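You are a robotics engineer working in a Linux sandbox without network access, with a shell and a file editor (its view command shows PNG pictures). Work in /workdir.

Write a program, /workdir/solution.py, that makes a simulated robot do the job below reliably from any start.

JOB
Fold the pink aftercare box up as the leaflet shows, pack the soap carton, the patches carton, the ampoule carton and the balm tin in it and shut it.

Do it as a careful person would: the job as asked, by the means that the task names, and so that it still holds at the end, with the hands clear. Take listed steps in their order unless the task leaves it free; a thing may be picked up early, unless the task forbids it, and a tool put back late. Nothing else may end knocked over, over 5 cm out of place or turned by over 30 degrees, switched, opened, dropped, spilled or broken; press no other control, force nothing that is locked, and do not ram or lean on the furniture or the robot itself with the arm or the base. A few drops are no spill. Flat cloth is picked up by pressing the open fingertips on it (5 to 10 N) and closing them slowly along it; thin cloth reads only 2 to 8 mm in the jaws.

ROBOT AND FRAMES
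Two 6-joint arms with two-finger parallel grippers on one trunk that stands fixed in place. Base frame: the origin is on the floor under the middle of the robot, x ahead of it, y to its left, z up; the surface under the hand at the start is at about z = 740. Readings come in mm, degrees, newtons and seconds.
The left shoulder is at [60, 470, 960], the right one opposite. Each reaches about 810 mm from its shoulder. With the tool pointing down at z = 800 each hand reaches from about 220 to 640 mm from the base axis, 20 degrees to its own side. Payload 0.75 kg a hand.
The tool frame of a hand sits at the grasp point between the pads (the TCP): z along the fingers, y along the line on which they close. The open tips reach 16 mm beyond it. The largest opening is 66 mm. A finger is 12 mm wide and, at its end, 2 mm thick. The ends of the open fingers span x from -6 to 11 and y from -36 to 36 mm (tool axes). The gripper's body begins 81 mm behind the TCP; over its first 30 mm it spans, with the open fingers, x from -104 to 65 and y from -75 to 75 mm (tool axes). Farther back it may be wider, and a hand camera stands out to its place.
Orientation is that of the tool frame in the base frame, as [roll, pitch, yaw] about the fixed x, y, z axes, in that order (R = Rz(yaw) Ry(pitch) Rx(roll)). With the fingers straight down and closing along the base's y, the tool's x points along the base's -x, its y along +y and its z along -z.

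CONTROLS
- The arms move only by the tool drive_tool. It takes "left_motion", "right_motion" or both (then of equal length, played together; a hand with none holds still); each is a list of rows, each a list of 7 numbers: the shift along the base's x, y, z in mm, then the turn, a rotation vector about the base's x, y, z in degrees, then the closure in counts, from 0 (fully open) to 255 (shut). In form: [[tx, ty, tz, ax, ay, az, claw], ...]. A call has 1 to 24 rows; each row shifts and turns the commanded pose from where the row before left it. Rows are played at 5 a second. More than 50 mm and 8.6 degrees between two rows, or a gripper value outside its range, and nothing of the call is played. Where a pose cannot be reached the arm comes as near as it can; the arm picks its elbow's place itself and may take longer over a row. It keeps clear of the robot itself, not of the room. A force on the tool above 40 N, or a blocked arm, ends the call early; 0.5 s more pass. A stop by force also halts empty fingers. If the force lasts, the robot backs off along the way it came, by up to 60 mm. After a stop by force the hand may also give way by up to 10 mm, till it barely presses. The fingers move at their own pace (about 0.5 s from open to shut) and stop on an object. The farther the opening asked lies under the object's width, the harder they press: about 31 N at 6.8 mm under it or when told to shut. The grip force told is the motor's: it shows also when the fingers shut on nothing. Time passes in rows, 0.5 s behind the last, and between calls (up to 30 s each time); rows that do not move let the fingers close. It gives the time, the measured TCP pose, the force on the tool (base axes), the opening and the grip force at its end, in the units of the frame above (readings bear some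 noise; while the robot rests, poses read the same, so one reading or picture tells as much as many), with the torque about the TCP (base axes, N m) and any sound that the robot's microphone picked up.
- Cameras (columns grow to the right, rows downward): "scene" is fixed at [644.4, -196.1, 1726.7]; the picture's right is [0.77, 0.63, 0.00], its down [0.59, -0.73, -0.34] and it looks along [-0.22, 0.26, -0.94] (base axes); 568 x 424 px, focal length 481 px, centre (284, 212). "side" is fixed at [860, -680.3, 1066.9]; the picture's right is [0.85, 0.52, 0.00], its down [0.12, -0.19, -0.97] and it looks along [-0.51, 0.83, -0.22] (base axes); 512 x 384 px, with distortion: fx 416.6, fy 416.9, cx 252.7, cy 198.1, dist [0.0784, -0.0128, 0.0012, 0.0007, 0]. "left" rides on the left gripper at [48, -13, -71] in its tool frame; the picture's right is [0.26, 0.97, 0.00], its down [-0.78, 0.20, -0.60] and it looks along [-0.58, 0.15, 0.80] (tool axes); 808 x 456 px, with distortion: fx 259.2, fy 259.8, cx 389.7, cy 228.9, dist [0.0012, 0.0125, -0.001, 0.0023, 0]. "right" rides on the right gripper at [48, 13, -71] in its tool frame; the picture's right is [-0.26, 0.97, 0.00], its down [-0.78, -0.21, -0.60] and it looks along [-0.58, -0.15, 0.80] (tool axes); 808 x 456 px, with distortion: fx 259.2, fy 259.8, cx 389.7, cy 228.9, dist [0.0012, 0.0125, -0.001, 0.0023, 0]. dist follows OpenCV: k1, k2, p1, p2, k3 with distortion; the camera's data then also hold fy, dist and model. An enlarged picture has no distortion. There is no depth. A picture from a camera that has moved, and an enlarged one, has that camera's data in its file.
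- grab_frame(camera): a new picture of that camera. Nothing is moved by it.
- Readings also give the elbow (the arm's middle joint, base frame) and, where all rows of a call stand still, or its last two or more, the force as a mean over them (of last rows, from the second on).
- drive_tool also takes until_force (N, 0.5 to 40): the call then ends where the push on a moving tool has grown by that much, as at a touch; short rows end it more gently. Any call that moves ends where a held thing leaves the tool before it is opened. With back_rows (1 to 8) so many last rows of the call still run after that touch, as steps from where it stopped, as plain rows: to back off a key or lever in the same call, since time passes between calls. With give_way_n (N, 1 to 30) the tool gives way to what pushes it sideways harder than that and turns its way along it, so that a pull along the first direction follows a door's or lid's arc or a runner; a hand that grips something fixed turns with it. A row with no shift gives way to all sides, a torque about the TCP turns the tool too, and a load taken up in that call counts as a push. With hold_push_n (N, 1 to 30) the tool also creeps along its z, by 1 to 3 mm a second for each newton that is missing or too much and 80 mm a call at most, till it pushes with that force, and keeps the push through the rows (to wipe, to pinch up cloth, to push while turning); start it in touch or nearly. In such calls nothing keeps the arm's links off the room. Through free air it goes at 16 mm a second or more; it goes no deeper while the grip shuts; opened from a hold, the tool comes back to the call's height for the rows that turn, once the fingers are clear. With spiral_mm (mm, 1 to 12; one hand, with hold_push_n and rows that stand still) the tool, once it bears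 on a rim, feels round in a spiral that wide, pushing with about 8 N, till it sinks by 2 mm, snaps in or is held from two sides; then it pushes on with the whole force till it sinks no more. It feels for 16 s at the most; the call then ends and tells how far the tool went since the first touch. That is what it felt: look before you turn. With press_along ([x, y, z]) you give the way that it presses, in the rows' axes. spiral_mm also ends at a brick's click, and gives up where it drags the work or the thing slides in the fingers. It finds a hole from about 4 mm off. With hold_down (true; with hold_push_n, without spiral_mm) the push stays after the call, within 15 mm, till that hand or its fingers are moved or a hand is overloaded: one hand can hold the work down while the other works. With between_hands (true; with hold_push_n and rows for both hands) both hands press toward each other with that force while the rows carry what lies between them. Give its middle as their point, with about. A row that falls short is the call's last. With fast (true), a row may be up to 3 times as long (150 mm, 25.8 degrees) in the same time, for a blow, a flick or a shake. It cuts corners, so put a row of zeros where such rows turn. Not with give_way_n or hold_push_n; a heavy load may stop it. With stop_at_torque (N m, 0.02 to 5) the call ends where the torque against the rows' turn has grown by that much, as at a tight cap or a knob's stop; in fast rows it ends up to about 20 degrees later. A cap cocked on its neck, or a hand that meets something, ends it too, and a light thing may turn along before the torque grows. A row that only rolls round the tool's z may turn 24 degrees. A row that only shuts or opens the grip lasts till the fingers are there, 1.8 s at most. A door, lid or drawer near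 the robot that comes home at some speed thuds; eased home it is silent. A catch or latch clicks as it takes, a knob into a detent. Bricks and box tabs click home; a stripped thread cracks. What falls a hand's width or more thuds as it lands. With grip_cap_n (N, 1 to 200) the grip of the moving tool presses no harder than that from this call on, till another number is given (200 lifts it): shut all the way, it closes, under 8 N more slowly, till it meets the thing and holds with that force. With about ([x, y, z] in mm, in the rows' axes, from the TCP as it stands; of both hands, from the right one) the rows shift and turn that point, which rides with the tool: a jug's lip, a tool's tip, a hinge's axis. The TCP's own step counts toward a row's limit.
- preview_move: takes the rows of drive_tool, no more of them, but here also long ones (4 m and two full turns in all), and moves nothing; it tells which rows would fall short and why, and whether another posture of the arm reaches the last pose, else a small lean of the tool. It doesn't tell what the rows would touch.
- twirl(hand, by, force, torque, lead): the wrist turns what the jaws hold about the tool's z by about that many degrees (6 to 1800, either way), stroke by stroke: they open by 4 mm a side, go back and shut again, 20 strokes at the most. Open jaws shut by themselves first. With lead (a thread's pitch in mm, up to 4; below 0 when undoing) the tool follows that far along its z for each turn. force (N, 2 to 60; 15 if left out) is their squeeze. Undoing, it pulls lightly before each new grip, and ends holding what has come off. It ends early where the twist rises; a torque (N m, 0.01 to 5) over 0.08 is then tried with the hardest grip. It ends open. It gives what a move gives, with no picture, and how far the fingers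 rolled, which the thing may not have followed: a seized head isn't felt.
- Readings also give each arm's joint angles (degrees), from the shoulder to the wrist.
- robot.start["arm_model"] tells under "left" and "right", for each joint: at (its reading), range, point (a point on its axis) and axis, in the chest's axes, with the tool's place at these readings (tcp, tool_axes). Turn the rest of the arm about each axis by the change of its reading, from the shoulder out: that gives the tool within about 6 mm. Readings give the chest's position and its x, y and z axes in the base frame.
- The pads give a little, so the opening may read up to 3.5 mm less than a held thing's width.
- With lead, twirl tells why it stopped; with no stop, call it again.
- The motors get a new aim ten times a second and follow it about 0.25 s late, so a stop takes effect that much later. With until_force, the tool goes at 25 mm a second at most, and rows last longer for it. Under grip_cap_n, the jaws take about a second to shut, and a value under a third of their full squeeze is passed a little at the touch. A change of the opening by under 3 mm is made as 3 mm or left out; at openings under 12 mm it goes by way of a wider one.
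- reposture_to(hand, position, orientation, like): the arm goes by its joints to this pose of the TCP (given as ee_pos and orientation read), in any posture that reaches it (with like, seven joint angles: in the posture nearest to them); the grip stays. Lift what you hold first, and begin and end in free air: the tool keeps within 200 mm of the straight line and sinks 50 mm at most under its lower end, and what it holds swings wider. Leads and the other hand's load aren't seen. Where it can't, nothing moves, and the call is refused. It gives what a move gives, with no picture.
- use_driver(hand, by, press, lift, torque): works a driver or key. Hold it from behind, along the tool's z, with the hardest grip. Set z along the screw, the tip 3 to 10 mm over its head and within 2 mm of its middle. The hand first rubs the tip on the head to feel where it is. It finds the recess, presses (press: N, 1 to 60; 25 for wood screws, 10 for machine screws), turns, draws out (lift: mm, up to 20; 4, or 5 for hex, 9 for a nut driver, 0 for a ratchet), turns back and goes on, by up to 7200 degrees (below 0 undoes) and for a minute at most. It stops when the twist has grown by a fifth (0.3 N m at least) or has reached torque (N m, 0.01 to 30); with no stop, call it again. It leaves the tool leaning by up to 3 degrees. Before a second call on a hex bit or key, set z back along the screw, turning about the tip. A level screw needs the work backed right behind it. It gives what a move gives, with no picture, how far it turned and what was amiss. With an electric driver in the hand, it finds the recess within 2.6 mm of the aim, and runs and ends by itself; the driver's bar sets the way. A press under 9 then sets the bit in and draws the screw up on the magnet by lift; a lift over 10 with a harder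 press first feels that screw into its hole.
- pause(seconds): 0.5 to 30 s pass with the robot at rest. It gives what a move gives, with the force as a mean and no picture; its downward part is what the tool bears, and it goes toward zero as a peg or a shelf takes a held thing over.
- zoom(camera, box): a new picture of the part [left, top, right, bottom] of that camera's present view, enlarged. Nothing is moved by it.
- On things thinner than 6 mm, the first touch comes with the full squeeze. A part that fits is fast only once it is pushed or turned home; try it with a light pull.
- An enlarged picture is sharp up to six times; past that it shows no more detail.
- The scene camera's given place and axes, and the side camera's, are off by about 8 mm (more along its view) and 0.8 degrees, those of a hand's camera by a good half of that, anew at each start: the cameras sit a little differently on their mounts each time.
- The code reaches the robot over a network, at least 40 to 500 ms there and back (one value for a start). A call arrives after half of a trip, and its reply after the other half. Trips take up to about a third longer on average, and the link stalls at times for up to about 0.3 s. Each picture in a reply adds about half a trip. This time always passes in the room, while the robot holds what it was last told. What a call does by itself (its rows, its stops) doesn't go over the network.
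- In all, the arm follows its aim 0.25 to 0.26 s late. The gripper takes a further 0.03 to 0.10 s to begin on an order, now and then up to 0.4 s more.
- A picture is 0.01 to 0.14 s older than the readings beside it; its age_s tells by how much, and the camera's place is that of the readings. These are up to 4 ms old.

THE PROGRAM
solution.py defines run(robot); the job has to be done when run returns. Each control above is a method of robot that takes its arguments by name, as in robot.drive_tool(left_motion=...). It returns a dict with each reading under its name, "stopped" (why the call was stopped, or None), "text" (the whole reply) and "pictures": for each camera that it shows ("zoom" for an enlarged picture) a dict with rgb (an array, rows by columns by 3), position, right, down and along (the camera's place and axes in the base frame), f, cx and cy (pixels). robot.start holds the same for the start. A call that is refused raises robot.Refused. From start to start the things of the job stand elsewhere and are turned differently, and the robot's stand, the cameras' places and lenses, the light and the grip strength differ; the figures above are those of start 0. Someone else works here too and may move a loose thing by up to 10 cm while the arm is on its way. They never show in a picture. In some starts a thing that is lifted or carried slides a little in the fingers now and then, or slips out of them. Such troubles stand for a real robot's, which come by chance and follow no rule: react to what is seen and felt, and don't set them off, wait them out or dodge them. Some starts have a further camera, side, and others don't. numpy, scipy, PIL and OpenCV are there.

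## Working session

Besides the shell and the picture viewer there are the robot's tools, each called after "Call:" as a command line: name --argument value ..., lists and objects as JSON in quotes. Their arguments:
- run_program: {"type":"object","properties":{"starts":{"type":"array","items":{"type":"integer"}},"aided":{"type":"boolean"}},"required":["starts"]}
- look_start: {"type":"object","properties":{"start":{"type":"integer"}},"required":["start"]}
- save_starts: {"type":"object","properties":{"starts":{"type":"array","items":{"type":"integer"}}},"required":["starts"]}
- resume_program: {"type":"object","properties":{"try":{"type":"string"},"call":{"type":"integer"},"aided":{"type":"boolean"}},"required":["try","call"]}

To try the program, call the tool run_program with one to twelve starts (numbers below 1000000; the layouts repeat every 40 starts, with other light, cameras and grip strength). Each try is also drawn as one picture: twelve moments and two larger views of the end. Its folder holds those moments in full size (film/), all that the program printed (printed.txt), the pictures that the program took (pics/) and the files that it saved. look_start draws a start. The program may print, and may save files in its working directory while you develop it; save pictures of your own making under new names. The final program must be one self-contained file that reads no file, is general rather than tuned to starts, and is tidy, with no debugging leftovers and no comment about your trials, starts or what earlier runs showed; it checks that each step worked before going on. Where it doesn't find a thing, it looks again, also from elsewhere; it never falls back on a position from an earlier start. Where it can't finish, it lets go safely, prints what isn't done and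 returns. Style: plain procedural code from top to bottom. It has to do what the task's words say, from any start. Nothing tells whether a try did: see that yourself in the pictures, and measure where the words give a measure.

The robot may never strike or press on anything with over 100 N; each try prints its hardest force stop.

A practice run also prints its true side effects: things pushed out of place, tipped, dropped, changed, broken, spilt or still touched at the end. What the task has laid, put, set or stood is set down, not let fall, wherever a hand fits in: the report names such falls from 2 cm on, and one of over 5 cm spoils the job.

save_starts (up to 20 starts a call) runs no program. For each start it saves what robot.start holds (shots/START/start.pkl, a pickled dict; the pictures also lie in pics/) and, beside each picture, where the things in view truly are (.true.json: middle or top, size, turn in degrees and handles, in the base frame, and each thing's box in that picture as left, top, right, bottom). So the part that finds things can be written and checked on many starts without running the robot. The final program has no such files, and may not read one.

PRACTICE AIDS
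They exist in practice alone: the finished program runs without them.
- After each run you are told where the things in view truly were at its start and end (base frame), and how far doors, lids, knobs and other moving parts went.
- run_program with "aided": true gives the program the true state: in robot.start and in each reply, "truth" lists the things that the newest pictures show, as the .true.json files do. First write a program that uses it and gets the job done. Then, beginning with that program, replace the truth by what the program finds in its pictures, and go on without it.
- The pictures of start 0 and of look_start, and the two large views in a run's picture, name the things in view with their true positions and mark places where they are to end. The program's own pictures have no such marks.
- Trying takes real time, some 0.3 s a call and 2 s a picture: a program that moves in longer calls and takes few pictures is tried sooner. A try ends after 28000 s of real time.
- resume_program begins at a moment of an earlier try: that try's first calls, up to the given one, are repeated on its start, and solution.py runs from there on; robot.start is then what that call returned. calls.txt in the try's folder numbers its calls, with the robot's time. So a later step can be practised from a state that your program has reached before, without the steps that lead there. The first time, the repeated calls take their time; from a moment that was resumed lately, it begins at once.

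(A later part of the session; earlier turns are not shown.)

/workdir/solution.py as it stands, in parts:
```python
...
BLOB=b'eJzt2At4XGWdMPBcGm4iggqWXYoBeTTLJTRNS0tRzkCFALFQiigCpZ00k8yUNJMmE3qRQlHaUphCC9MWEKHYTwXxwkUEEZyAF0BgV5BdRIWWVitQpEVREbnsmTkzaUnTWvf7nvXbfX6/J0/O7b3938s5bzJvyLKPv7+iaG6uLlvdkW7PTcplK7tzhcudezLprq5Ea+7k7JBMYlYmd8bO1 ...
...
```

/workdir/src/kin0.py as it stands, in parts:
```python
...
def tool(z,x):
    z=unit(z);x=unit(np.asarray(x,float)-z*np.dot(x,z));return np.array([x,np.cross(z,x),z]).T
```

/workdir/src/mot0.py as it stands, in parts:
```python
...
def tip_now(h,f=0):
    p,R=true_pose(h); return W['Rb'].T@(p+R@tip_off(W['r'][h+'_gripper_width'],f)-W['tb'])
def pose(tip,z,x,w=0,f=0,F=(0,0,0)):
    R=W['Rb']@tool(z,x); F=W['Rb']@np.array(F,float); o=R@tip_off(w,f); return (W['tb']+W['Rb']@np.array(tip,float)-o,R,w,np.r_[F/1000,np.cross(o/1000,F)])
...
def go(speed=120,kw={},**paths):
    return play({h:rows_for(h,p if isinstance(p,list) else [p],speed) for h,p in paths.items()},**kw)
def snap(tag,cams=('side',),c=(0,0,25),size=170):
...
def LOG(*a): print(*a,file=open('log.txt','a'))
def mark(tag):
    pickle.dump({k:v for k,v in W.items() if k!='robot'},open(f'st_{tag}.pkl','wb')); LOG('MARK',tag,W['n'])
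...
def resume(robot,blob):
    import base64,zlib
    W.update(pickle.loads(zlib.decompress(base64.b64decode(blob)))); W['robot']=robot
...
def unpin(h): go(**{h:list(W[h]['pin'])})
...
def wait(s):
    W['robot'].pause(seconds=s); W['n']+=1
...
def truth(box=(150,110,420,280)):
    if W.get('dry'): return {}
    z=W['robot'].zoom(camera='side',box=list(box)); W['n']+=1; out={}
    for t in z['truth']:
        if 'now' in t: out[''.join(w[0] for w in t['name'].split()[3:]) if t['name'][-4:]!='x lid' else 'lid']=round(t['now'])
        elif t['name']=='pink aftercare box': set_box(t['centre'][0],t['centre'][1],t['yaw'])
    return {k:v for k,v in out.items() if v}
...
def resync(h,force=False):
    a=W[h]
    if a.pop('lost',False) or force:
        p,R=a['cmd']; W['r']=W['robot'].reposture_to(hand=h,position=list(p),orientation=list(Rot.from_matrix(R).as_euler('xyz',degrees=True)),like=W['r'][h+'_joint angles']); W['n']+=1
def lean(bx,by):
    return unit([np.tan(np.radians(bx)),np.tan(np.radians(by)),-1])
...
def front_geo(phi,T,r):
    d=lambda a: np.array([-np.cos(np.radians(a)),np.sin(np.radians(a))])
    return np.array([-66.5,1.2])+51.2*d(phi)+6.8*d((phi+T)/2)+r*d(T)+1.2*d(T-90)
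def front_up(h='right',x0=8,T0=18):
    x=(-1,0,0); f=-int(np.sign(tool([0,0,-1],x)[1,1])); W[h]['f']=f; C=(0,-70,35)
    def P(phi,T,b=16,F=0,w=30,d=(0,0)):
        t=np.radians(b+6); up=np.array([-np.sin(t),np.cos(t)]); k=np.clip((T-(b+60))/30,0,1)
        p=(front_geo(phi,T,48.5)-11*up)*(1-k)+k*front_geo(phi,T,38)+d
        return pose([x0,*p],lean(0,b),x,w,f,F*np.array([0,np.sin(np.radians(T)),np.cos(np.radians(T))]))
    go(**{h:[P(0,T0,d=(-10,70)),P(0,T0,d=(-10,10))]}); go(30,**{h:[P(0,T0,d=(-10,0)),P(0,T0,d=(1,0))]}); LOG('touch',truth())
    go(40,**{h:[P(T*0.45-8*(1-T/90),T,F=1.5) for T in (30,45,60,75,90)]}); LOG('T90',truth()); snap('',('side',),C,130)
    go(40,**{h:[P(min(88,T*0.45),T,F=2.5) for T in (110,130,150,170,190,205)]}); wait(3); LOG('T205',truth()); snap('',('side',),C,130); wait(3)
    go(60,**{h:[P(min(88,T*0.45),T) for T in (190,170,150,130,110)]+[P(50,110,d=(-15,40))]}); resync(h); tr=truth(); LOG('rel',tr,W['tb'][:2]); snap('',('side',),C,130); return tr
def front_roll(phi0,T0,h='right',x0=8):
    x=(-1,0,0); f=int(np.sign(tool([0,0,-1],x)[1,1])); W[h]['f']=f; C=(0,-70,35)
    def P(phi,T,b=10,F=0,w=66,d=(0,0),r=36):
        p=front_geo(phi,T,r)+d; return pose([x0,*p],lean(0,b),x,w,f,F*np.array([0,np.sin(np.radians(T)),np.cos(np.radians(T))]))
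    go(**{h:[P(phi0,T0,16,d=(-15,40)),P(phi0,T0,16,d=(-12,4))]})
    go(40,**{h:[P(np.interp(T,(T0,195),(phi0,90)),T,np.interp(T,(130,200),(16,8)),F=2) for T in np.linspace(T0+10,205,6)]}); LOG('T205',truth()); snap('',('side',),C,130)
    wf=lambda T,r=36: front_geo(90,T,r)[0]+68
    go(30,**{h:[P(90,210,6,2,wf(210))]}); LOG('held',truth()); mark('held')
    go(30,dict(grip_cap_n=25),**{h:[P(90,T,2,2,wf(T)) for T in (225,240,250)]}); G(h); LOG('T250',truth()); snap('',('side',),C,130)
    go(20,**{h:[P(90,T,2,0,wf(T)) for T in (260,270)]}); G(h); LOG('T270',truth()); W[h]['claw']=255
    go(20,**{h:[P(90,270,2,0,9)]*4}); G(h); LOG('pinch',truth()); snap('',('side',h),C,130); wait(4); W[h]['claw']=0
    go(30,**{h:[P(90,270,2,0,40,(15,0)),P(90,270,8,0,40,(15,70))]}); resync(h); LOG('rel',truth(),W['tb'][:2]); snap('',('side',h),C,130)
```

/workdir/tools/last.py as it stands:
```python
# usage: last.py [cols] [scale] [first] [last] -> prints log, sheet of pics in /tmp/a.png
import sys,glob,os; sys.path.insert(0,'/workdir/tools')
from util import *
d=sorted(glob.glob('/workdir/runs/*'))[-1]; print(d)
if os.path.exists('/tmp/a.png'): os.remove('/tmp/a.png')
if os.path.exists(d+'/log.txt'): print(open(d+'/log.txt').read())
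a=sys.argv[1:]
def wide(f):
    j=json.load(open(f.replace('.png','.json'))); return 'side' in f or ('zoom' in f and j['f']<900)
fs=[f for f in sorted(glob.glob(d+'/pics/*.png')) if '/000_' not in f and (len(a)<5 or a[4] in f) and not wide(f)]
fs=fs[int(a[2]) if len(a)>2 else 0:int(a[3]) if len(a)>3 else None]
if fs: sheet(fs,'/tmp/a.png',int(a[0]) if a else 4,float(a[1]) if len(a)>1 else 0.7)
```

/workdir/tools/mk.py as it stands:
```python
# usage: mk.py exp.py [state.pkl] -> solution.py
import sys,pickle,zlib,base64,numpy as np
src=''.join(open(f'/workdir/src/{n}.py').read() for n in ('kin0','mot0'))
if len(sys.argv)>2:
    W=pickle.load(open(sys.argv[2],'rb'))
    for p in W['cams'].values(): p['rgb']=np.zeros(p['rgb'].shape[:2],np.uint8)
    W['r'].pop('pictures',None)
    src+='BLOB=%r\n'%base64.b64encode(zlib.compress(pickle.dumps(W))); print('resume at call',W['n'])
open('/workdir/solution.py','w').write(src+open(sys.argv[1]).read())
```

```bash
cd /workdir && cat runs/037_start5/log.txt; ls runs/037_start5 runs/037_start5/pics; python tools/last.py 4 0.8 >/dev/null
```

```text
V 1.1 -1.8 -0.0 0.8 -3.4
   grip 57.8 7.6
   grip 52.8 6.6
s1 {'iw': 16, 'wt': 33, 'lfe': 79, 'rfe': 79, 'ls': 77, 'rs': 78, 'rbe': -6}
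rel {'iw': 3, 'wt': 14, 'lfe': 79, 'rfe': 79, 'ls': 77, 'rs': 78, 'rbe': -6} [377. 119.]
box [370.0, 103.0, 742.0] -31.0
MARK iw 325
touch {'iw': 2, 'wt': 11, 'ls': 77, 'rfe': 79, 'lfe': 78}
T90 {'iw': 14, 'wt': 34, 'ls': 77, 'fw': 43, 'rfe': 79, 'lfe': 78}
 331 {'box': [371.0, 101.0, 741.0, -31.0, 0], 'iw': 14, 'wt': 34, 'ls': 77, 'fw': 43, 'rfe': 79, 'lfe': 78} ('l', [-51.7, 51.8, 3.1], [-0.1, 1.8, 26.2]) ('r', [6.8, -105.0, 77.8], [-5.4, -9.3, 2.9])
T205 {'iw': 73, 'wt': 26, 'fw': 92, 'ls': 81, 'rfe': 96, 'lfe': 99, 'rs': 81}
 335 {'box': [373.0, 102.0, 741.0, -30.0, 0], 'iw': 73, 'wt': 26, 'fw': 91, 'ls': 81, 'rfe': 96, 'lfe': 99, 'rs': 81} ('l', [-51.7, 52.0, 2.8], [-0.2, 2.3, 25.6]) ('r', [4.9, -30.2, 60.1], [-4.7, -9.3, 25.2])
rel {'ls': 81, 'iw': 47, 'wt': 17, 'fw': 51, 'rfe': 82, 'lfe': 80} [373. 102.]
 339 {'box': [373.0, 102.0, 741.0, -30.0, 0], 'ls': 81, 'iw': 47, 'wt': 17, 'fw': 51, 'rfe': 82, 'lfe': 80} ('l', [-51.8, 51.7, 2.9], [-1.9, 3.4, 30.0]) ('r', [6.9, -102.8, 119.4], [4.7, 8.2, -2.3])
MARK up 339
T205 {'wt': 23, 'iw': 77, 'fw': 92, 'rfe': 98, 'ls': 81, 'lfe': 97, 'rs': 81}
 343 {'box': [373.0, 102.0, 741.0, -30.0, 0], 'wt': 23, 'iw': 77, 'fw': 92, 'rfe': 98, 'ls': 81, 'lfe': 97, 'rs': 81} ('l', [-51.7, 51.8, 2.9], [-1.6, 3.4, 26.4]) ('r', [6.7, -21.8, 51.9], [-5.8, -10.1, 11.1])
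held {'iw': 91, 'wt': 28, 'fw': 89, 'rfe': 90, 'ls': 82, 'lfe': 90, 'rs': 82}
MARK held 345
   grip 29.0 21.6
T250 {'wt': 25, 'iw': 107, 'fw': 89, 'rfe': 90, 'ls': 83, 'lfe': 90, 'rs': 83}
 348 {'box': [373.0, 102.0, 741.0, -30.0, 0], 'wt': 25, 'iw': 107, 'fw': 89, 'rfe': 90, 'ls': 83, 'lfe': 90, 'rs': 84} ('l', [-51.6, 51.8, 2.9], [-0.3, 2.3, 26.3]) ('r', [6.7, -37.1, 37.0], [2.9, 7.1, 10.9])
   grip 20.5 20.6
T270 {'wt': 30, 'iw': 114, 'fw': 90, 'rfe': 90, 'ls': 85, 'lfe': 90, 'rs': 85}
   grip 17.5 19.4
pinch {'wt': 32, 'iw': 118, 'fw': 90, 'rfe': 91, 'ls': 86, 'lfe': 91, 'rs': 86}
 354 {'box': [373.0, 102.0, 741.0, -30.0, 0], 'wt': 32, 'iw': 118, 'fw': 90, 'rfe': 91, 'ls': 86, 'lfe': 91, 'rs': 86} ('l', [-51.7, 51.9, 2.9], [-1.5, 3.6, 26.1]) ('r', [6.8, -47.8, 36.8], [-8.6, -14.3, 12.8])
rel {'iw': 73, 'wt': 20, 'ls': 81, 'fw': 52, 'rfe': 82, 'lfe': 81, 'rs': 84} [373. 103.]
 359 {'box': [373.0, 103.0, 741.0, -30.0, 0], 'iw': 73, 'wt': 20, 'ls': 81, 'fw': 52, 'rfe': 82, 'lfe': 81, 'rs': 84} ('l', [-51.1, 50.9, 2.9], [-1.1, 2.9, 29.4]) ('r', [7.6, -43.0, 80.5], [5.3, 10.9, -2.0])
MARK rolled 359
runs/037_start5:
calls.txt
film
film.png
log.txt
pics
printed.txt
solution.py
st_held.pkl
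st_iw.pkl
st_rolled.pkl
st_up.pkl

runs/037_start5/pics:
357_zoom.json
357_zoom.png
369_zoom.json
369_zoom.png
371_zoom.json
371_zoom.png
378_side.json
378_side.png
383_zoom.json
383_zoom.png
386_zoom.json
386_zoom.png
388_zoom.json
388_zoom.png
389_zoom.json
389_zoom.png
392_zoom.json
392_zoom.png
393_zoom.json
393_zoom.png
396_zoom.json
396_zoom.png
397_zoom.json
397_zoom.png
400_zoom.json
400_zoom.png
401_zoom.json
401_zoom.png
404_zoom.json
404_zoom.png
406_zoom.json
406_zoom.png
407_zoom.json
407_zoom.png
409_zoom.json
409_zoom.png
411_zoom.json
411_zoom.png
412_zoom.json
412_zoom.png
413_right.json
413_right.png
416_zoom.json
416_zoom.png
417_zoom.json
417_zoom.png
418_right.json
418_right.png
```

View /tmp/a.png

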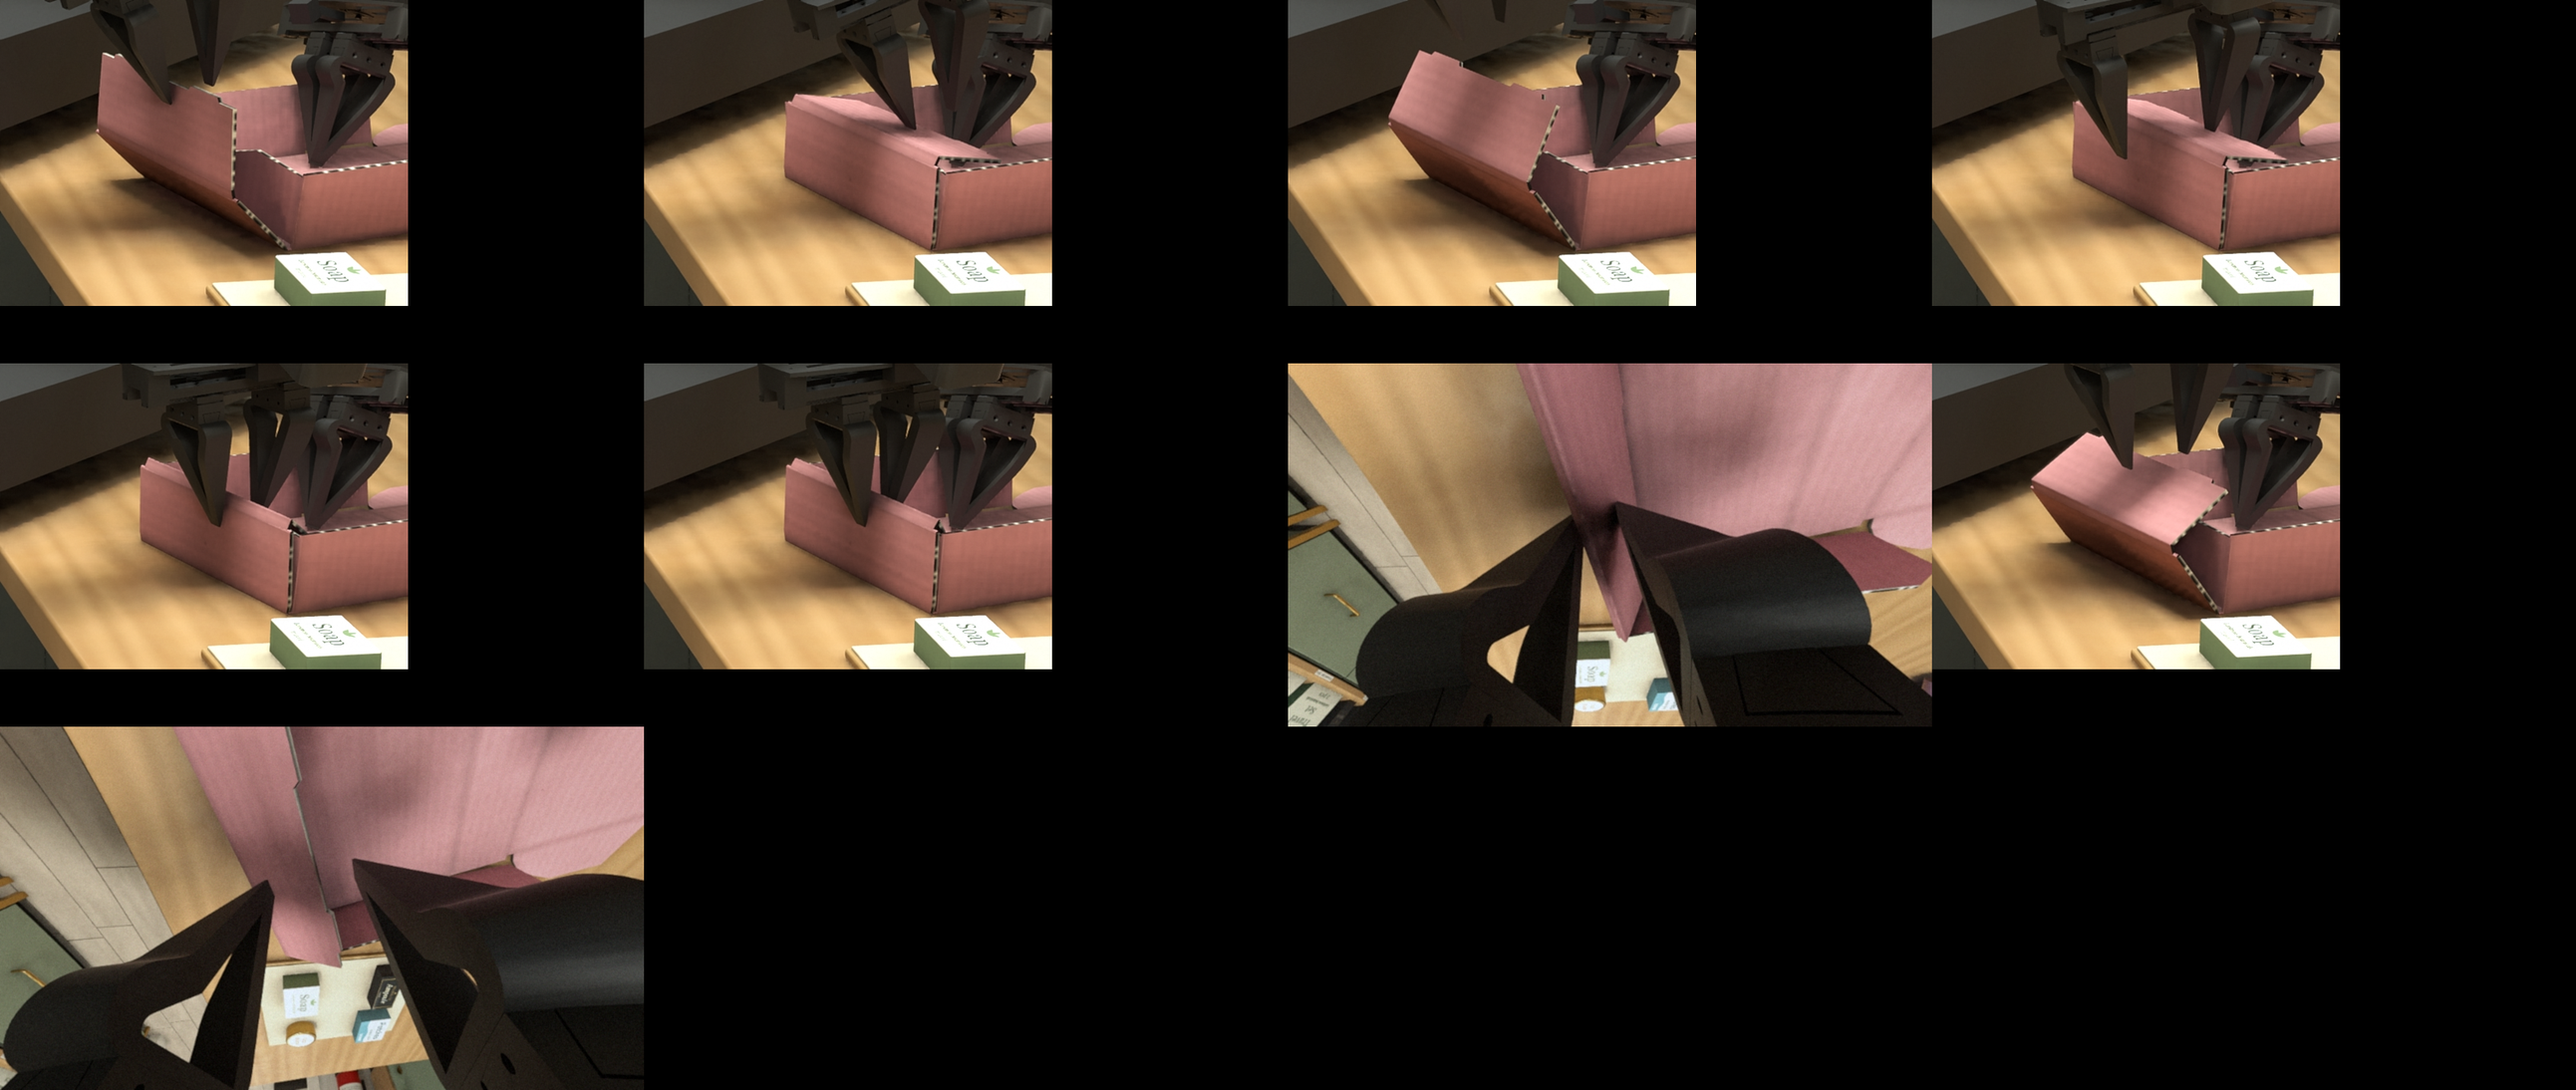

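```bash
cd /workdir && python - <<'E'
s=open('src/mot0.py').read()
s=s.replace("for T in (110,130,150,170,190,205)]}); wait(3); LOG('T205',truth()); snap('',('side',),C,130); wait(3)","for T in (110,130,150,170)]}); wait(5); LOG('T170',truth())")
s=s.replace("for T in (190,170,150,130,110)]+[P(50,110,d=(-15,40))]}); resync(h); tr=truth(); LOG('rel',tr,W['tb'][:2]); snap('',('side',),C,130); return tr","for T in (150,130,110)]+[P(50,110,d=(-15,40))]}); resync(h); tr=truth(); LOG('rel',tr,W['tb'][:2]); return tr")
s=s.replace("LOG('T90',truth()); snap('',('side',),C,130)","LOG('T90',truth())")
i=s.index('def front_roll')
s=s[:i]+'''def front_roll(phi0,T0,h='right',x0=8):
    x=(-1,0,0); f=int(np.sign(tool([0,0,-1],x)[1,1])); W[h]['f']=f; C=(0,-70,35)
    def P(phi,T,b=10,F=0,w=66,d=(0,0),r=36,down=0):
        p=front_geo(phi,T,r)+d; return pose([x0,*p],lean(0,b),x,w,f,F*np.array([0,np.sin(np.radians(T)),np.cos(np.radians(T))])-[0,0,down])
    def L(tag): LOG(tag,truth(),tip_now(h,f).round(1),W['r'][h+'_wrist_force'],W['r'][h+'_gripper_width'],W['r'][h+'_grip_force'])
    go(**{h:[P(phi0,T0,16,d=(-15,40)),P(phi0,T0,16,d=(-12,4))]})
    go(40,**{h:[P(np.interp(T,(T0,195),(phi0,84)),T,np.interp(T,(130,200),(16,8)),F=3) for T in np.linspace(T0+10,195,6)]}); L('T195'); wait(2); L('T195')
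    wf=lambda T,r=36: front_geo(90,T,r)[0]+68
    go(30,**{h:[P(86,210,6,4,wf(210)+6)]}); L('held'); mark('held')
    for T in (225,240,255):
        go(30,dict(grip_cap_n=10),**{h:[P(90,T,2,2,wf(T)+4,down=10)]}); L(T)
    snap('',('side',),C,110); mark('deep'); W[h]['claw']=255
    for cap in (10,20,30):
        go(20,dict(grip_cap_n=cap),**{h:[P(90,270,2,0,9,down=8)]*8}); L('pinch')
    snap('',('side',h),C,110); wait(4); W[h]['claw']=0
    go(30,**{h:[P(90,270,2,0,40,(15,0)),P(90,270,8,0,40,(15,70))]}); resync(h); LOG('rel',truth(),W['tb'][:2]); snap('',('side',h),C,130)
'''
open('src/mot0.py','w').write(s)
E
cat > exp/e5.py <<'E'
def main(robot):
    resume(robot,BLOB)
    tr=front_up(T0=17); mark('up')
    front_roll(tr.get('fw',46),tr.get('fw',46)+tr.get('wt',25)+tr.get('iw',25)); mark('rolled')
E
python tools/mk.py exp/e5.py runs/037_start5/st_iw.pkl && python tools/dry.py; sed -n 1,3p runs/037_start5/calls.txt; tail -3 runs/037_start5/calls.txt
```

```text
resume at call 325
touch T90 T170 rel T195 T195 held   call 336 {'rreach': 10, 'rlim': 7}
225   call 337 {'rreach': 12, 'rlim': 7}
240   call 338 {'rlim': 8}
255    call 339 {'rlim': 9}
pinch   call 340 {'rlim': 9}
pinch   call 341 {'rlim': 9}
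pinch    call 343 {'rlim': 9}
rel  
1 1.6 s reposture_to
2 4.0 s reposture_to
3 4.0 s grab_frame
357 652.0 s zoom
358 652.1 s zoom
359 652.4 s grab_frame
```

Call:
resume_program --try "037_start5" --call 325 --aided true

```text
start 5: the program ran to its end; ended at 657 s after 37 calls; force stops 0; side effects: care box is still touched; picture: runs/038_start5/film.png
truly, at the start (base frame, mm): pink aftercare box middle [338.0, 89.0, 741.0], turned -21.0 degrees; soap carton middle [477.0, -87.0, 758.0], turned -48.0 degrees; pink aftercare box inside top [339.0, 91.0, 743.0], turned -21.0 degrees; patches carton middle [626.0, -88.0, 757.0], turned -48.0 degrees; ampoule carton middle [559.0, -13.0, 757.0], turned -48.0 degrees; balm tin middle [544.0, -161.0, 757.0], turned -48.0 degrees; pink aftercare box back wall middle [371.0, 176.0, 741.0], turned to -0.0 degrees (shut 90.0, open 0.0); pink aftercare box front wall middle [306.0, 3.0, 741.0], turned to -0.0 degrees (shut 90.0, open 0.0); pink aftercare box left side middle [233.0, 129.0, 741.0], turned to -0.0 degrees (shut 90.0, open 0.0); pink aftercare box right side middle [443.0, 50.0, 741.0], turned to -0.0 degrees (shut 90.0, open 0.0); pink aftercare box left back ear middle [266.0, 215.0, 741.0], turned to 0.0 degrees (shut 90.0, open 0.0); pink aftercare box wall top middle [295.0, -24.0, 741.0], turned to -0.0 degrees (shut 90.0, open 0.0); pink aftercare box right back ear middle [475.0, 136.0, 741.0], turned to 0.0 degrees (shut 90.0, open 0.0); pink aftercare box left front ear middle [201.0, 42.0, 741.0], turned to -0.0 degrees (shut 90.0, open 0.0); pink aftercare box right front ear middle [410.0, -37.0, 741.0], turned to -0.0 degrees (shut 90.0, open 0.0); pink aftercare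 box inner wall middle [285.0, -51.0, 741.0], turned to -0.0 degrees (shut 90.0, open 0.0)
truly, at the end (base frame, mm): pink aftercare box middle [372.0, 102.0, 741.0], turned -31.0 degrees; soap carton middle [480.0, -94.0, 758.0], turned -46.0 degrees; pink aftercare box inside top [373.0, 103.0, 743.0], turned -31.0 degrees; patches carton middle [628.0, -90.0, 757.0], turned -46.0 degrees; ampoule carton middle [559.0, -18.0, 757.0], turned -46.0 degrees; balm tin middle [549.0, -166.0, 757.0], turned -46.0 degrees; pink aftercare box inner wall middle [334.0, 37.0, 799.0], turned to 70.4 degrees (shut 90.0, open 0.0); pink aftercare box left back ear middle [341.0, 227.0, 767.0], turned to -0.5 degrees (shut 90.0, open 0.0); pink aftercare box wall top middle [322.0, 17.0, 785.0], turned to 32.9 degrees (shut 90.0, open 0.0); pink aftercare box back wall middle [419.0, 181.0, 741.0], turned to 0.1 degrees (shut 90.0, open 0.0); pink aftercare box left side middle [294.0, 148.0, 767.0], turned to 81.4 degrees (shut 90.0, open 0.0); pink aftercare box front wall middle [330.0, 31.0, 762.0], turned to 52.3 degrees (shut 90.0, open 0.0); pink aftercare box right front ear middle [390.0, 13.0, 770.0], turned to 82.5 degrees (shut 90.0, open 0.0); pink aftercare box left front ear middle [284.0, 75.0, 771.0], turned to 80.8 degrees (shut 90.0, open 0.0); pink aftercare box right side middle [449.0, 56.0, 767.0], turned to 83.6 degrees (shut 90.0, open 0.0); pink aftercare box left lid wing middle [378.0, 310.0, 742.0], turned to 0.1 degrees (shut 90.0, open 0.0)
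truly, parts that move: pink aftercare box back wall turns from 90 (shut) to 0 (open) degrees: -0 at the start, -0 to 0.1 on the way, 0.1 at the end; pink aftercare box front wall turns from 90 (shut) to 0 (open) degrees: -0 at the start, -0.2 to 91.9 on the way, 52.3 at the end; pink aftercare box left side turns from 90 (shut) to 0 (open) degrees: -0 at the start, -0 to 87.8 on the way, 81.4 at the end; pink aftercare box right side turns from 90 (shut) to 0 (open) degrees: -0 at the start, -0 to 87.8 on the way, 83.6 at the end; pink aftercare box left back ear turns from 90 (shut) to 0 (open) degrees: 0 at the start, -0.5 to 0 on the way, -0.5 at the end; pink aftercare box wall top turns from 90 (shut) to 0 (open) degrees: -0 at the start, -0 to 59.3 on the way, 32.9 at the end; pink aftercare box right back ear turns from 90 (shut) to 0 (open) degrees: 0 at the start, -6.1 to 0 on the way, -6.1 at the end; pink aftercare box left front ear turns from 90 (shut) to 0 (open) degrees: -0 at the start, -0 to 101.2 on the way, 80.8 at the end
```

```bash
cd /workdir && python tools/last.py 3 0.7
```

```text
/workdir/runs/038_start5
touch {'iw': 2, 'wt': 11, 'ls': 77, 'rfe': 79, 'lfe': 78}
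T90 {'iw': 14, 'wt': 34, 'ls': 77, 'fw': 43, 'rfe': 79, 'lfe': 78}
T170 {'iw': 42, 'wt': 32, 'ls': 78, 'fw': 92, 'rfe': 98, 'lfe': 101, 'rs': 79}
rel {'iw': 22, 'ls': 78, 'wt': 17, 'fw': 51, 'rfe': 79, 'lfe': 79} [371. 101.]
MARK up 335
T195 {'wt': 19, 'iw': 68, 'fw': 92, 'rfe': 95, 'ls': 78, 'lfe': 98, 'rs': 78} [  5.2 -31.4  60. ] [-10.7, -16.9, 18.0] 64.0 0.1
T195 {'wt': 26, 'iw': 68, 'fw': 92, 'rfe': 96, 'ls': 80, 'lfe': 99, 'rs': 80} [  5.2 -31.4  60. ] [-10.7, -16.9, 18.0] 64.0 0.1
held {'wt': 26, 'iw': 75, 'fw': 91, 'rfe': 96, 'ls': 81, 'lfe': 98, 'rs': 81} [  5.2 -27.6  51.9] [-6.6, -11.7, 16.3] 44.2 0.1
MARK held 342
225 {'iw': 97, 'wt': 25, 'fw': 91, 'rfe': 92, 'ls': 83, 'lfe': 92, 'rs': 82} [  5.  -28.3  37.3] [-4.5, -7.4, 17.4] 39.6 0.1
240 {'iw': 103, 'wt': 28, 'fw': 89, 'rfe': 89, 'ls': 83, 'lfe': 89, 'rs': 83} [  5.2 -31.9  33.4] [6.0, 10.8, 12.1] 35.3 7.2
255 {'iw': 108, 'wt': 30, 'fw': 89, 'rfe': 89, 'ls': 84, 'lfe': 89, 'rs': 84} [  5.5 -35.1  29.8] [7.5, 14.7, 10.6] 32.3 8.6
 349 {'box': [372.0, 102.0, 741.0, -31.0, 0], 'iw': 108, 'wt': 30, 'fw': 89, 'rfe': 89, 'ls': 84, 'lfe': 89, 'rs': 84} ('l', [-51.7, 50.8, 2.8], [-1.0, 1.8, 28.7]) ('r', [5.5, -35.1, 29.8], [7.5, 14.7, 10.6])
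MARK deep 349
pinch {'iw': 116, 'fw': 90, 'wt': 42, 'rfe': 90, 'ls': 86, 'lfe': 90, 'rs': 86} [  5.2 -45.3  20.8] [0.9, 1.2, 2.1] 21.8 8.5
pinch {'iw': 121, 'fw': 90, 'wt': 58, 'rfe': 90, 'lfe': 90, 'ls': 88, 'rs': 88} [  5.6 -58.2  16.3] [-1.6, -0.7, 4.0] 8.2 18.9
pinch {'iw': 120, 'fw': 90, 'wt': 59, 'rfe': 90, 'lfe': 90, 'ls': 88, 'rs': 88} [  5.6 -58.2  16.2] [-0.3, -0.4, 4.0] 8.2 18.9
 357 {'box': [372.0, 102.0, 741.0, -31.0, 0], 'iw': 120, 'fw': 90, 'wt': 59, 'rfe': 90, 'lfe': 90, 'ls': 88, 'rs': 88} ('l', [-51.7, 50.7, 2.9], [-0.8, 0.8, 27.8]) ('r', [5.6, -58.2, 16.2], [-0.3, -0.4, 4.0])
rel {'iw': 70, 'wt': 33, 'ls': 81, 'fw': 52, 'rfe': 82, 'lfe': 81, 'rs': 84} [372. 102.]
 362 {'box': [372.0, 102.0, 741.0, -31.0, 0], 'iw': 70, 'wt': 33, 'ls': 81, 'fw': 52, 'rfe': 82, 'lfe': 81, 'rs': 84} ('l', [-51.7, 50.6, 2.9], [-1.3, 1.7, 27.3]) ('r', [7.4, -42.2, 80.5], [5.1, 11.6, -2.0])
MARK rolled 362
```

```bash
cd /workdir && cat > exp/e5.py <<'E'
def main(robot):
    resume(robot,BLOB); h='right'; f=W[h]['f']; x=(-1,0,0); C=(0,-70,35)
    def P(z,down=0,b=2,w=9,y=-58.5): return pose([8,y,z],lean(0,b),x,w,f,(0,0,-down))
    def L(tag): LOG(tag,truth(),tip_now(h,f).round(1),W['r'][h+'_wrist_force'],W['r'][h+'_gripper_width'],W['r'][h+'_grip_force'])
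    W[h]['claw']=255
    go(30,dict(grip_cap_n=20),**{h:[P(20,5)]*8}); L('pinch'); mark('pinch')
    go(30,dict(grip_cap_n=10),**{h:[P(20,5)]*6}); L('cap10')
    for d in (10,16,22):
        go(30,**{h:[P(12,d)]*3}); L(d); wait(1); L(d)
    LOG(W['r']['text'])
    snap('',('side',h),C,110); wait(2); go(30,**{h:[P(14,0)]}); W[h]['claw']=0
    go(30,**{h:[P(16,w=40,y=-43),P(86,b=8,w=40,y=-43)]}); resync(h); LOG('rel',truth(),W['tb'][:2]); snap('',('side',h),C,130); mark('rolled')
E
python tools/mk.py exp/e5.py runs/038_start5/st_deep.pkl && python tools/dry.py
```

```text
resume at call 349
  call 350 {'rlim': 8}
pinch   call 351 {'rlim': 9}
cap10   call 352 {'rlim': 8}
10 10   call 354 {'rlim': 8}
16 16   call 356 {'rlim': 8}
22 22 clock: 638.5
left_ee_pos: [353.9, 178.8, 757.3]
left_orientation: [-170.3, -21.3, -124.2]
left_wrist_force: [-1.0, 1.8, 28.7]
left_ft_torque: [-0.03, -0.08, 0.03]
left_gripper_width: 0.0
left_grip_force: 19.9
left_joint angles: [34.8, 30.5, 0.0, 115.1, 43.5, 31.3, 55.2]
left_elbow: [227.0, 353.9, 1188.1]
right_ee_pos: [353.9, 49.8, 786.0]
right_orientation: [176.7, 0.8, 151.2]
right_wrist_force: [7.5, 14.7, 10.6]
right_ft_torque: [0.06, -0.04, -0.04]
right_gripper_width: 32.3
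right_grip_force: 8.6
right_joint angles: [60.8, 61.8, 0.0, 40.5, -0.7, 74.4, 89.7]
right_elbow: [203.0, -215.0, 1049.0]
right joints allow a turn about the tool's z of: [80.0, -260.0]
chest position: [-0.5, 0.1, 960.0]
chest axes: [[1.0, 0.0, 0.0005], [0.0, 1.0, 0.0], [-0.0005, 0.0, 1.0]]    call 359 {'rlim': 8}
  call 360 {'rlim': 9}
rel  
```

Call:
resume_program --try "038_start5" --call 349 --aided true

```text
start 5: the program ran to its end; ended at 665 s after 24 calls; force stops 0; side effects: care box is still touched; picture: runs/039_start5/film.png
truly, at the start (base frame, mm): pink aftercare box middle [338.0, 89.0, 741.0], turned -21.0 degrees; soap carton middle [477.0, -87.0, 758.0], turned -48.0 degrees; pink aftercare box inside top [339.0, 91.0, 743.0], turned -21.0 degrees; patches carton middle [626.0, -88.0, 757.0], turned -48.0 degrees; ampoule carton middle [559.0, -13.0, 757.0], turned -48.0 degrees; balm tin middle [544.0, -161.0, 757.0], turned -48.0 degrees; pink aftercare box back wall middle [371.0, 176.0, 741.0], turned to -0.0 degrees (shut 90.0, open 0.0); pink aftercare box front wall middle [306.0, 3.0, 741.0], turned to -0.0 degrees (shut 90.0, open 0.0); pink aftercare box left side middle [233.0, 129.0, 741.0], turned to -0.0 degrees (shut 90.0, open 0.0); pink aftercare box right side middle [443.0, 50.0, 741.0], turned to -0.0 degrees (shut 90.0, open 0.0); pink aftercare box left back ear middle [266.0, 215.0, 741.0], turned to 0.0 degrees (shut 90.0, open 0.0); pink aftercare box wall top middle [295.0, -24.0, 741.0], turned to -0.0 degrees (shut 90.0, open 0.0); pink aftercare box right back ear middle [475.0, 136.0, 741.0], turned to 0.0 degrees (shut 90.0, open 0.0); pink aftercare box left front ear middle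 [201.0, 42.0, 741.0], turned to -0.0 degrees (shut 90.0, open 0.0); pink aftercare box right front ear middle [410.0, -37.0, 741.0], turned to -0.0 degrees (shut 90.0, open 0.0); pink aftercare box inner wall middle [285.0, -51.0, 741.0], turned to -0.0 degrees (shut 90.0, open 0.0)
truly, at the end (base frame, mm): pink aftercare box middle [372.0, 101.0, 741.0], turned -31.0 degrees; soap carton middle [480.0, -94.0, 758.0], turned -46.0 degrees; pink aftercare box inside top [373.0, 103.0, 743.0], turned -31.0 degrees; patches carton middle [628.0, -90.0, 757.0], turned -46.0 degrees; ampoule carton middle [559.0, -18.0, 757.0], turned -46.0 degrees; balm tin middle [549.0, -166.0, 757.0], turned -46.0 degrees; pink aftercare box inner wall middle [333.0, 37.0, 798.0], turned to 70.9 degrees (shut 90.0, open 0.0); pink aftercare box left back ear middle [341.0, 227.0, 767.0], turned to -0.5 degrees (shut 90.0, open 0.0); pink aftercare box wall top middle [321.0, 17.0, 785.0], turned to 34.6 degrees (shut 90.0, open 0.0); pink aftercare box back wall middle [419.0, 180.0, 742.0], turned to 0.4 degrees (shut 90.0, open 0.0); pink aftercare box left side middle [294.0, 148.0, 767.0], turned to 81.4 degrees (shut 90.0, open 0.0); pink aftercare box front wall middle [329.0, 31.0, 762.0], turned to 52.3 degrees (shut 90.0, open 0.0); pink aftercare box right front ear middle [389.0, 13.0, 770.0], turned to 82.5 degrees (shut 90.0, open 0.0); pink aftercare box left front ear middle [284.0, 75.0, 771.0], turned to 80.8 degrees (shut 90.0, open 0.0); pink aftercare box right side middle [448.0, 55.0, 767.0], turned to 83.6 degrees (shut 90.0, open 0.0); pink aftercare box left lid wing middle [379.0, 310.0, 742.0], turned to 0.1 degrees (shut 90.0, open 0.0)
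truly, parts that move: pink aftercare box back wall turns from 90 (shut) to 0 (open) degrees: -0 at the start, -0 to 1.7 on the way, 0.4 at the end; pink aftercare box front wall turns from 90 (shut) to 0 (open) degrees: -0 at the start, -0 to 91.9 on the way, 52.3 at the end; pink aftercare box left side turns from 90 (shut) to 0 (open) degrees: -0 at the start, -0 to 88 on the way, 81.4 at the end; pink aftercare box right side turns from 90 (shut) to 0 (open) degrees: -0 at the start, -0 to 88 on the way, 83.6 at the end; pink aftercare box left back ear turns from 90 (shut) to 0 (open) degrees: 0 at the start, -0.5 to 0 on the way, -0.5 at the end; pink aftercare box wall top turns from 90 (shut) to 0 (open) degrees: -0 at the start, -0 to 61.2 on the way, 34.6 at the end; pink aftercare box right back ear turns from 90 (shut) to 0 (open) degrees: 0 at the start, -6.1 to 0 on the way, -6.1 at the end; pink aftercare box left front ear turns from 90 (shut) to 0 (open) degrees: -0 at the start, -0 to 101.2 on the way, 80.8 at the end
```

```bash
cd /workdir && python tools/last.py 3 0.7
```

```text
/workdir/runs/039_start5
pinch {'iw': 121, 'wt': 42, 'fw': 90, 'rfe': 90, 'ls': 87, 'lfe': 90, 'rs': 87} [  5.3 -50.1  25.9] [0.7, 4.3, 4.7] 16.5 15.8
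MARK pinch 351
cap10 {'iw': 122, 'wt': 50, 'fw': 90, 'rfe': 90, 'ls': 87, 'lfe': 90, 'rs': 87} [  5.5 -54.7  24.8] [0.2, 0.2, 2.4] 11.6 9.4
10 {'fw': 90, 'iw': 121, 'wt': 59, 'rfe': 90, 'lfe': 90, 'ls': 88, 'rs': 88} [  5.7 -57.6   6.9] [-1.0, 0.9, 11.5] 8.9 7.8
10 {'fw': 90, 'iw': 119, 'wt': 60, 'rfe': 90, 'lfe': 90, 'ls': 88, 'rs': 88} [  5.7 -57.6   6.9] [-1.0, 0.9, 11.5] 8.9 7.8
16 {'fw': 90, 'iw': 119, 'wt': 61, 'rfe': 90, 'lfe': 90, 'ls': 88, 'rs': 88} [  5.5 -57.8   4.4] [4.0, 7.6, 14.9] 8.9 10.6
16 {'fw': 90, 'iw': 118, 'wt': 61, 'rfe': 90, 'lfe': 90, 'ls': 88, 'rs': 88} [  5.5 -57.8   4.4] [4.0, 7.6, 14.9] 8.9 10.6
22 {'fw': 90, 'iw': 118, 'wt': 61, 'rfe': 90, 'ls': 88, 'lfe': 90, 'rs': 88} [  5.8 -57.8   2.2] [-1.5, -1.0, 17.6] 8.9 10.5
22 {'fw': 90, 'iw': 118, 'wt': 61, 'rfe': 90, 'ls': 88, 'lfe': 90, 'rs': 88} [  5.8 -57.8   2.2] [-1.5, -1.0, 17.6] 8.9 10.5
clock: 652.7
left_ee_pos: [354.0, 179.0, 757.5]
left_orientation: [-170.3, -21.3, -124.2]
left_wrist_force: [-0.6, 0.3, 26.5]
left_mean force: [-0.77, 0.56, 26.97]
left_ft_torque: [-0.06, 0.03, 0.04]
left_gripper_width: 0.0
left_grip_force: 20.4
left_joint angles: [34.8, 30.5, 0.0, 115.1, 43.5, 31.3, 55.2]
left_elbow: [227.0, 353.9, 1188.1]
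right_ee_pos: [348.7, 40.9, 759.5]
right_orientation: [179.0, 0.7, 151.1]
right_wrist_force: [-1.5, -1.0, 17.6]
right_mean force: [-0.1, 1.81, 17.9]
right_ft_torque: [0.3, -0.07, -0.06]
right_gripper_width: 8.9
right_grip_force: 10.5
right_joint angles: [60.7, 63.3, 0.0, 42.6, -0.7, 73.1, 89.8]
right_elbow: [204.0, -212.9, 1041.0]
right joints allow a turn about the tool's z of: [80.0, -260.0]
chest position: [-0.4, -0.0, 960.0]
chest axes: [[1.0, 0.0, 0.0005], [0.0, 1.0, 0.0], [-0.0005, 0.0, 1.0]]
 367 {'box': [372.0, 102.0, 741.0, -31.0, 0], 'fw': 90, 'iw': 118, 'wt': 61, 'rfe': 90, 'ls': 88, 'lfe': 90, 'rs': 88} ('l', [-51.7, 51.1, 3.0], [-0.6, 0.3, 26.5]) ('r', [5.8, -57.8, 2.2], [-1.5, -1.0, 17.6])
rel {'iw': 71, 'wt': 35, 'ls': 81, 'fw': 52, 'rfe': 82, 'lfe': 81, 'rs': 84} [372. 101.]
 373 {'box': [372.0, 101.0, 741.0, -31.0, 0], 'iw': 71, 'wt': 35, 'ls': 81, 'fw': 52, 'rfe': 82, 'lfe': 81, 'rs': 84} ('l', [-52.3, 51.5, 3.0], [-0.9, 2.4, 26.8]) ('r', [7.0, -40.1, 80.9], [6.1, 11.3, -2.0])
MARK rolled 373
```

```bash
cd /workdir && cat > exp/e5.py <<'E'
def main(robot):
    resume(robot,BLOB); h='right'; f=W[h]['f']; x=(-1,0,0); C=(0,-70,35)
    def P(z,down=0,b=2,w=9,y=-58.5): return pose([8,y,z],lean(0,b),x,w,f,(0,0,-down))
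    def L(tag): LOG(tag,truth(),tip_now(h,f).round(1),W['r'][h+'_gripper_width'],W['r'][h+'_grip_force'],tip_now('left').round(1),W['r']['left_wrist_force'])
    def Q(z,F=0,y=-62.5): return pose([-68,y,z],lean(25,-10),(0,-1,0),0,0,(0,0,-F))
    go(30,dict(grip_cap_n=12),**{h:[P(12,6)]*6}); L('cap12')
    unpin('left'); go(left=[pose([-110,30,110],lean(25,-10),(0,-1,0)),Q(90),Q(68)]); go(25,left=[Q(56)]); L('touch'); mark('ridge')
    for F in (5,10,15,20,25):
        go(30,left=[Q(54,F)]*2); wait(1); L(F)
        if F==10: snap('',('side',),C,110)
    snap('',('side',),C,110); wait(2); go(left=[Q(56),Q(90)]); L('up'); go(30,**{h:[P(14,0)]}); W[h]['claw']=0
    go(30,**{h:[P(16,w=40,y=-43),P(86,b=8,w=40,y=-43)]}); resync(h); LOG('rel',truth(),W['tb'][:2]); snap('',('side',h),C,130); mark('rolled')
E
python tools/mk.py exp/e5.py runs/039_start5/st_pinch.pkl && python tools/dry.py
```

```text
resume at call 351
  call 352 {'rlim': 8}
cap12   call 354 {'hands': 16}
  call 355 {'lplat': 11, 'hands': 16}
touch   call 356 {'lplat': 9, 'hands': 15}
5   call 358 {'lplat': 9, 'hands': 15}
10    call 360 {'lplat': 9, 'hands': 15}
15   call 362 {'lplat': 9, 'hands': 15}
20   call 364 {'lplat': 9, 'hands': 15}
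25    call 367 {'lplat': 9, 'hands': 15}
up   call 368 {'rlim': 8, 'hands': 15}
  call 369 {'rlim': 9, 'hands': 5}
rel  
```

```bash
cd /workdir && sed -i 's/lean(25,-10)/lean(21,-10)/g; s/go(left=\[Q(56),Q(90)\])/go(left=[Q(56),Q(90),pose([-110,30,130],lean(21,-10),(0,-1,0))])/' exp/e5.py && python tools/mk.py exp/e5.py runs/039_start5/st_pinch.pkl && python tools/dry.py
```

```text
resume at call 351
  call 352 {'rlim': 8}
cap12   call 354 {'hands': 8}
  call 355 {'lplat': 18, 'hands': 8}
touch   call 356 {'lplat': 16, 'hands': 8}
5   call 358 {'lplat': 16, 'hands': 8}
10    call 360 {'lplat': 16, 'hands': 8}
15   call 362 {'lplat': 16, 'hands': 8}
20   call 364 {'lplat': 16, 'hands': 8}
25    call 367 {'lplat': 16, 'hands': 8}
up   call 368 {'rlim': 8}
  call 369 {'rlim': 9}
rel  
```

Call:
resume_program --try "039_start5" --call 351 --aided true

```text
start 5: the program ran to its end; ended at 680 s after 31 calls; force stops 0; side effects: none; picture: runs/040_start5/film.png
truly, at the start (base frame, mm): pink aftercare box middle [338.0, 89.0, 741.0], turned -21.0 degrees; soap carton middle [477.0, -87.0, 758.0], turned -48.0 degrees; pink aftercare box inside top [339.0, 91.0, 743.0], turned -21.0 degrees; patches carton middle [626.0, -88.0, 757.0], turned -48.0 degrees; ampoule carton middle [559.0, -13.0, 757.0], turned -48.0 degrees; balm tin middle [544.0, -161.0, 757.0], turned -48.0 degrees; pink aftercare box back wall middle [371.0, 176.0, 741.0], turned to -0.0 degrees (shut 90.0, open 0.0); pink aftercare box front wall middle [306.0, 3.0, 741.0], turned to -0.0 degrees (shut 90.0, open 0.0); pink aftercare box left side middle [233.0, 129.0, 741.0], turned to -0.0 degrees (shut 90.0, open 0.0); pink aftercare box right side middle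 [443.0, 50.0, 741.0], turned to -0.0 degrees (shut 90.0, open 0.0); pink aftercare box left back ear middle [266.0, 215.0, 741.0], turned to 0.0 degrees (shut 90.0, open 0.0); pink aftercare box wall top middle [295.0, -24.0, 741.0], turned to -0.0 degrees (shut 90.0, open 0.0); pink aftercare box right back ear middle [475.0, 136.0, 741.0], turned to 0.0 degrees (shut 90.0, open 0.0); pink aftercare box left front ear middle [201.0, 42.0, 741.0], turned to -0.0 degrees (shut 90.0, open 0.0); pink aftercare box right front ear middle [410.0, -37.0, 741.0], turned to -0.0 degrees (shut 90.0, open 0.0); pink aftercare box inner wall middle [285.0, -51.0, 741.0], turned to -0.0 degrees (shut 90.0, open 0.0)
truly, at the end (base frame, mm): pink aftercare box middle [374.0, 103.0, 742.0], turned -31.0 degrees; soap carton middle [480.0, -94.0, 758.0], turned -46.0 degrees; pink aftercare box inside top [374.0, 104.0, 743.0], turned -31.0 degrees; patches carton middle [628.0, -90.0, 757.0], turned -46.0 degrees; ampoule carton middle [559.0, -18.0, 757.0], turned -46.0 degrees; balm tin middle [549.0, -166.0, 757.0], turned -46.0 degrees; pink aftercare box wall top middle [341.0, 48.0, 793.0], turned to 82.2 degrees (shut 90.0, open 0.0); pink aftercare box inner wall middle [343.0, 51.0, 768.0], turned to 96.9 degrees (shut 90.0, open 0.0); pink aftercare box front wall middle [339.0, 45.0, 767.0], turned to 89.5 degrees (shut 90.0, open 0.0); pink aftercare box right front ear middle [391.0, 19.0, 768.0], turned to 89.6 degrees (shut 90.0, open 0.0); pink aftercare box right side middle [448.0, 58.0, 767.0], turned to 89.0 degrees (shut 90.0, open 0.0); pink aftercare box left side middle [299.0, 147.0, 767.0], turned to 89.0 degrees (shut 90.0, open 0.0); pink aftercare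 box left back ear middle [345.0, 226.0, 767.0], turned to -0.5 degrees (shut 90.0, open 0.0); pink aftercare box back wall middle [421.0, 182.0, 742.0], turned to -0.2 degrees (shut 90.0, open 0.0); pink aftercare box right back ear middle [498.0, 135.0, 767.0], turned to -6.0 degrees (shut 90.0, open 0.0); pink aftercare box left lid wing middle [380.0, 311.0, 742.0], turned to 0.1 degrees (shut 90.0, open 0.0)
truly, parts that move: pink aftercare box back wall turns from 90 (shut) to 0 (open) degrees: -0 at the start, -0.7 to 0.1 on the way, -0.2 at the end; pink aftercare box front wall turns from 90 (shut) to 0 (open) degrees: -0 at the start, -0 to 90.5 on the way, 89.5 at the end; pink aftercare box left side turns from 90 (shut) to 0 (open) degrees: -0 at the start, -0 to 89 on the way, 89 at the end; pink aftercare box right side turns from 90 (shut) to 0 (open) degrees: -0 at the start, -0 to 89 on the way, 89 at the end; pink aftercare box left back ear turns from 90 (shut) to 0 (open) degrees: 0 at the start, -0.5 to 0 on the way, -0.5 at the end; pink aftercare box wall top turns from 90 (shut) to 0 (open) degrees: -0 at the start, -0 to 83.7 on the way, 82.2 at the end; pink aftercare box right back ear turns from 90 (shut) to 0 (open) degrees: 0 at the start, -6.1 to 0 on the way, -6 at the end; pink aftercare box left front ear turns from 90 (shut) to 0 (open) degrees: -0 at the start, -0 to -0 on the way, -0 at the end
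```

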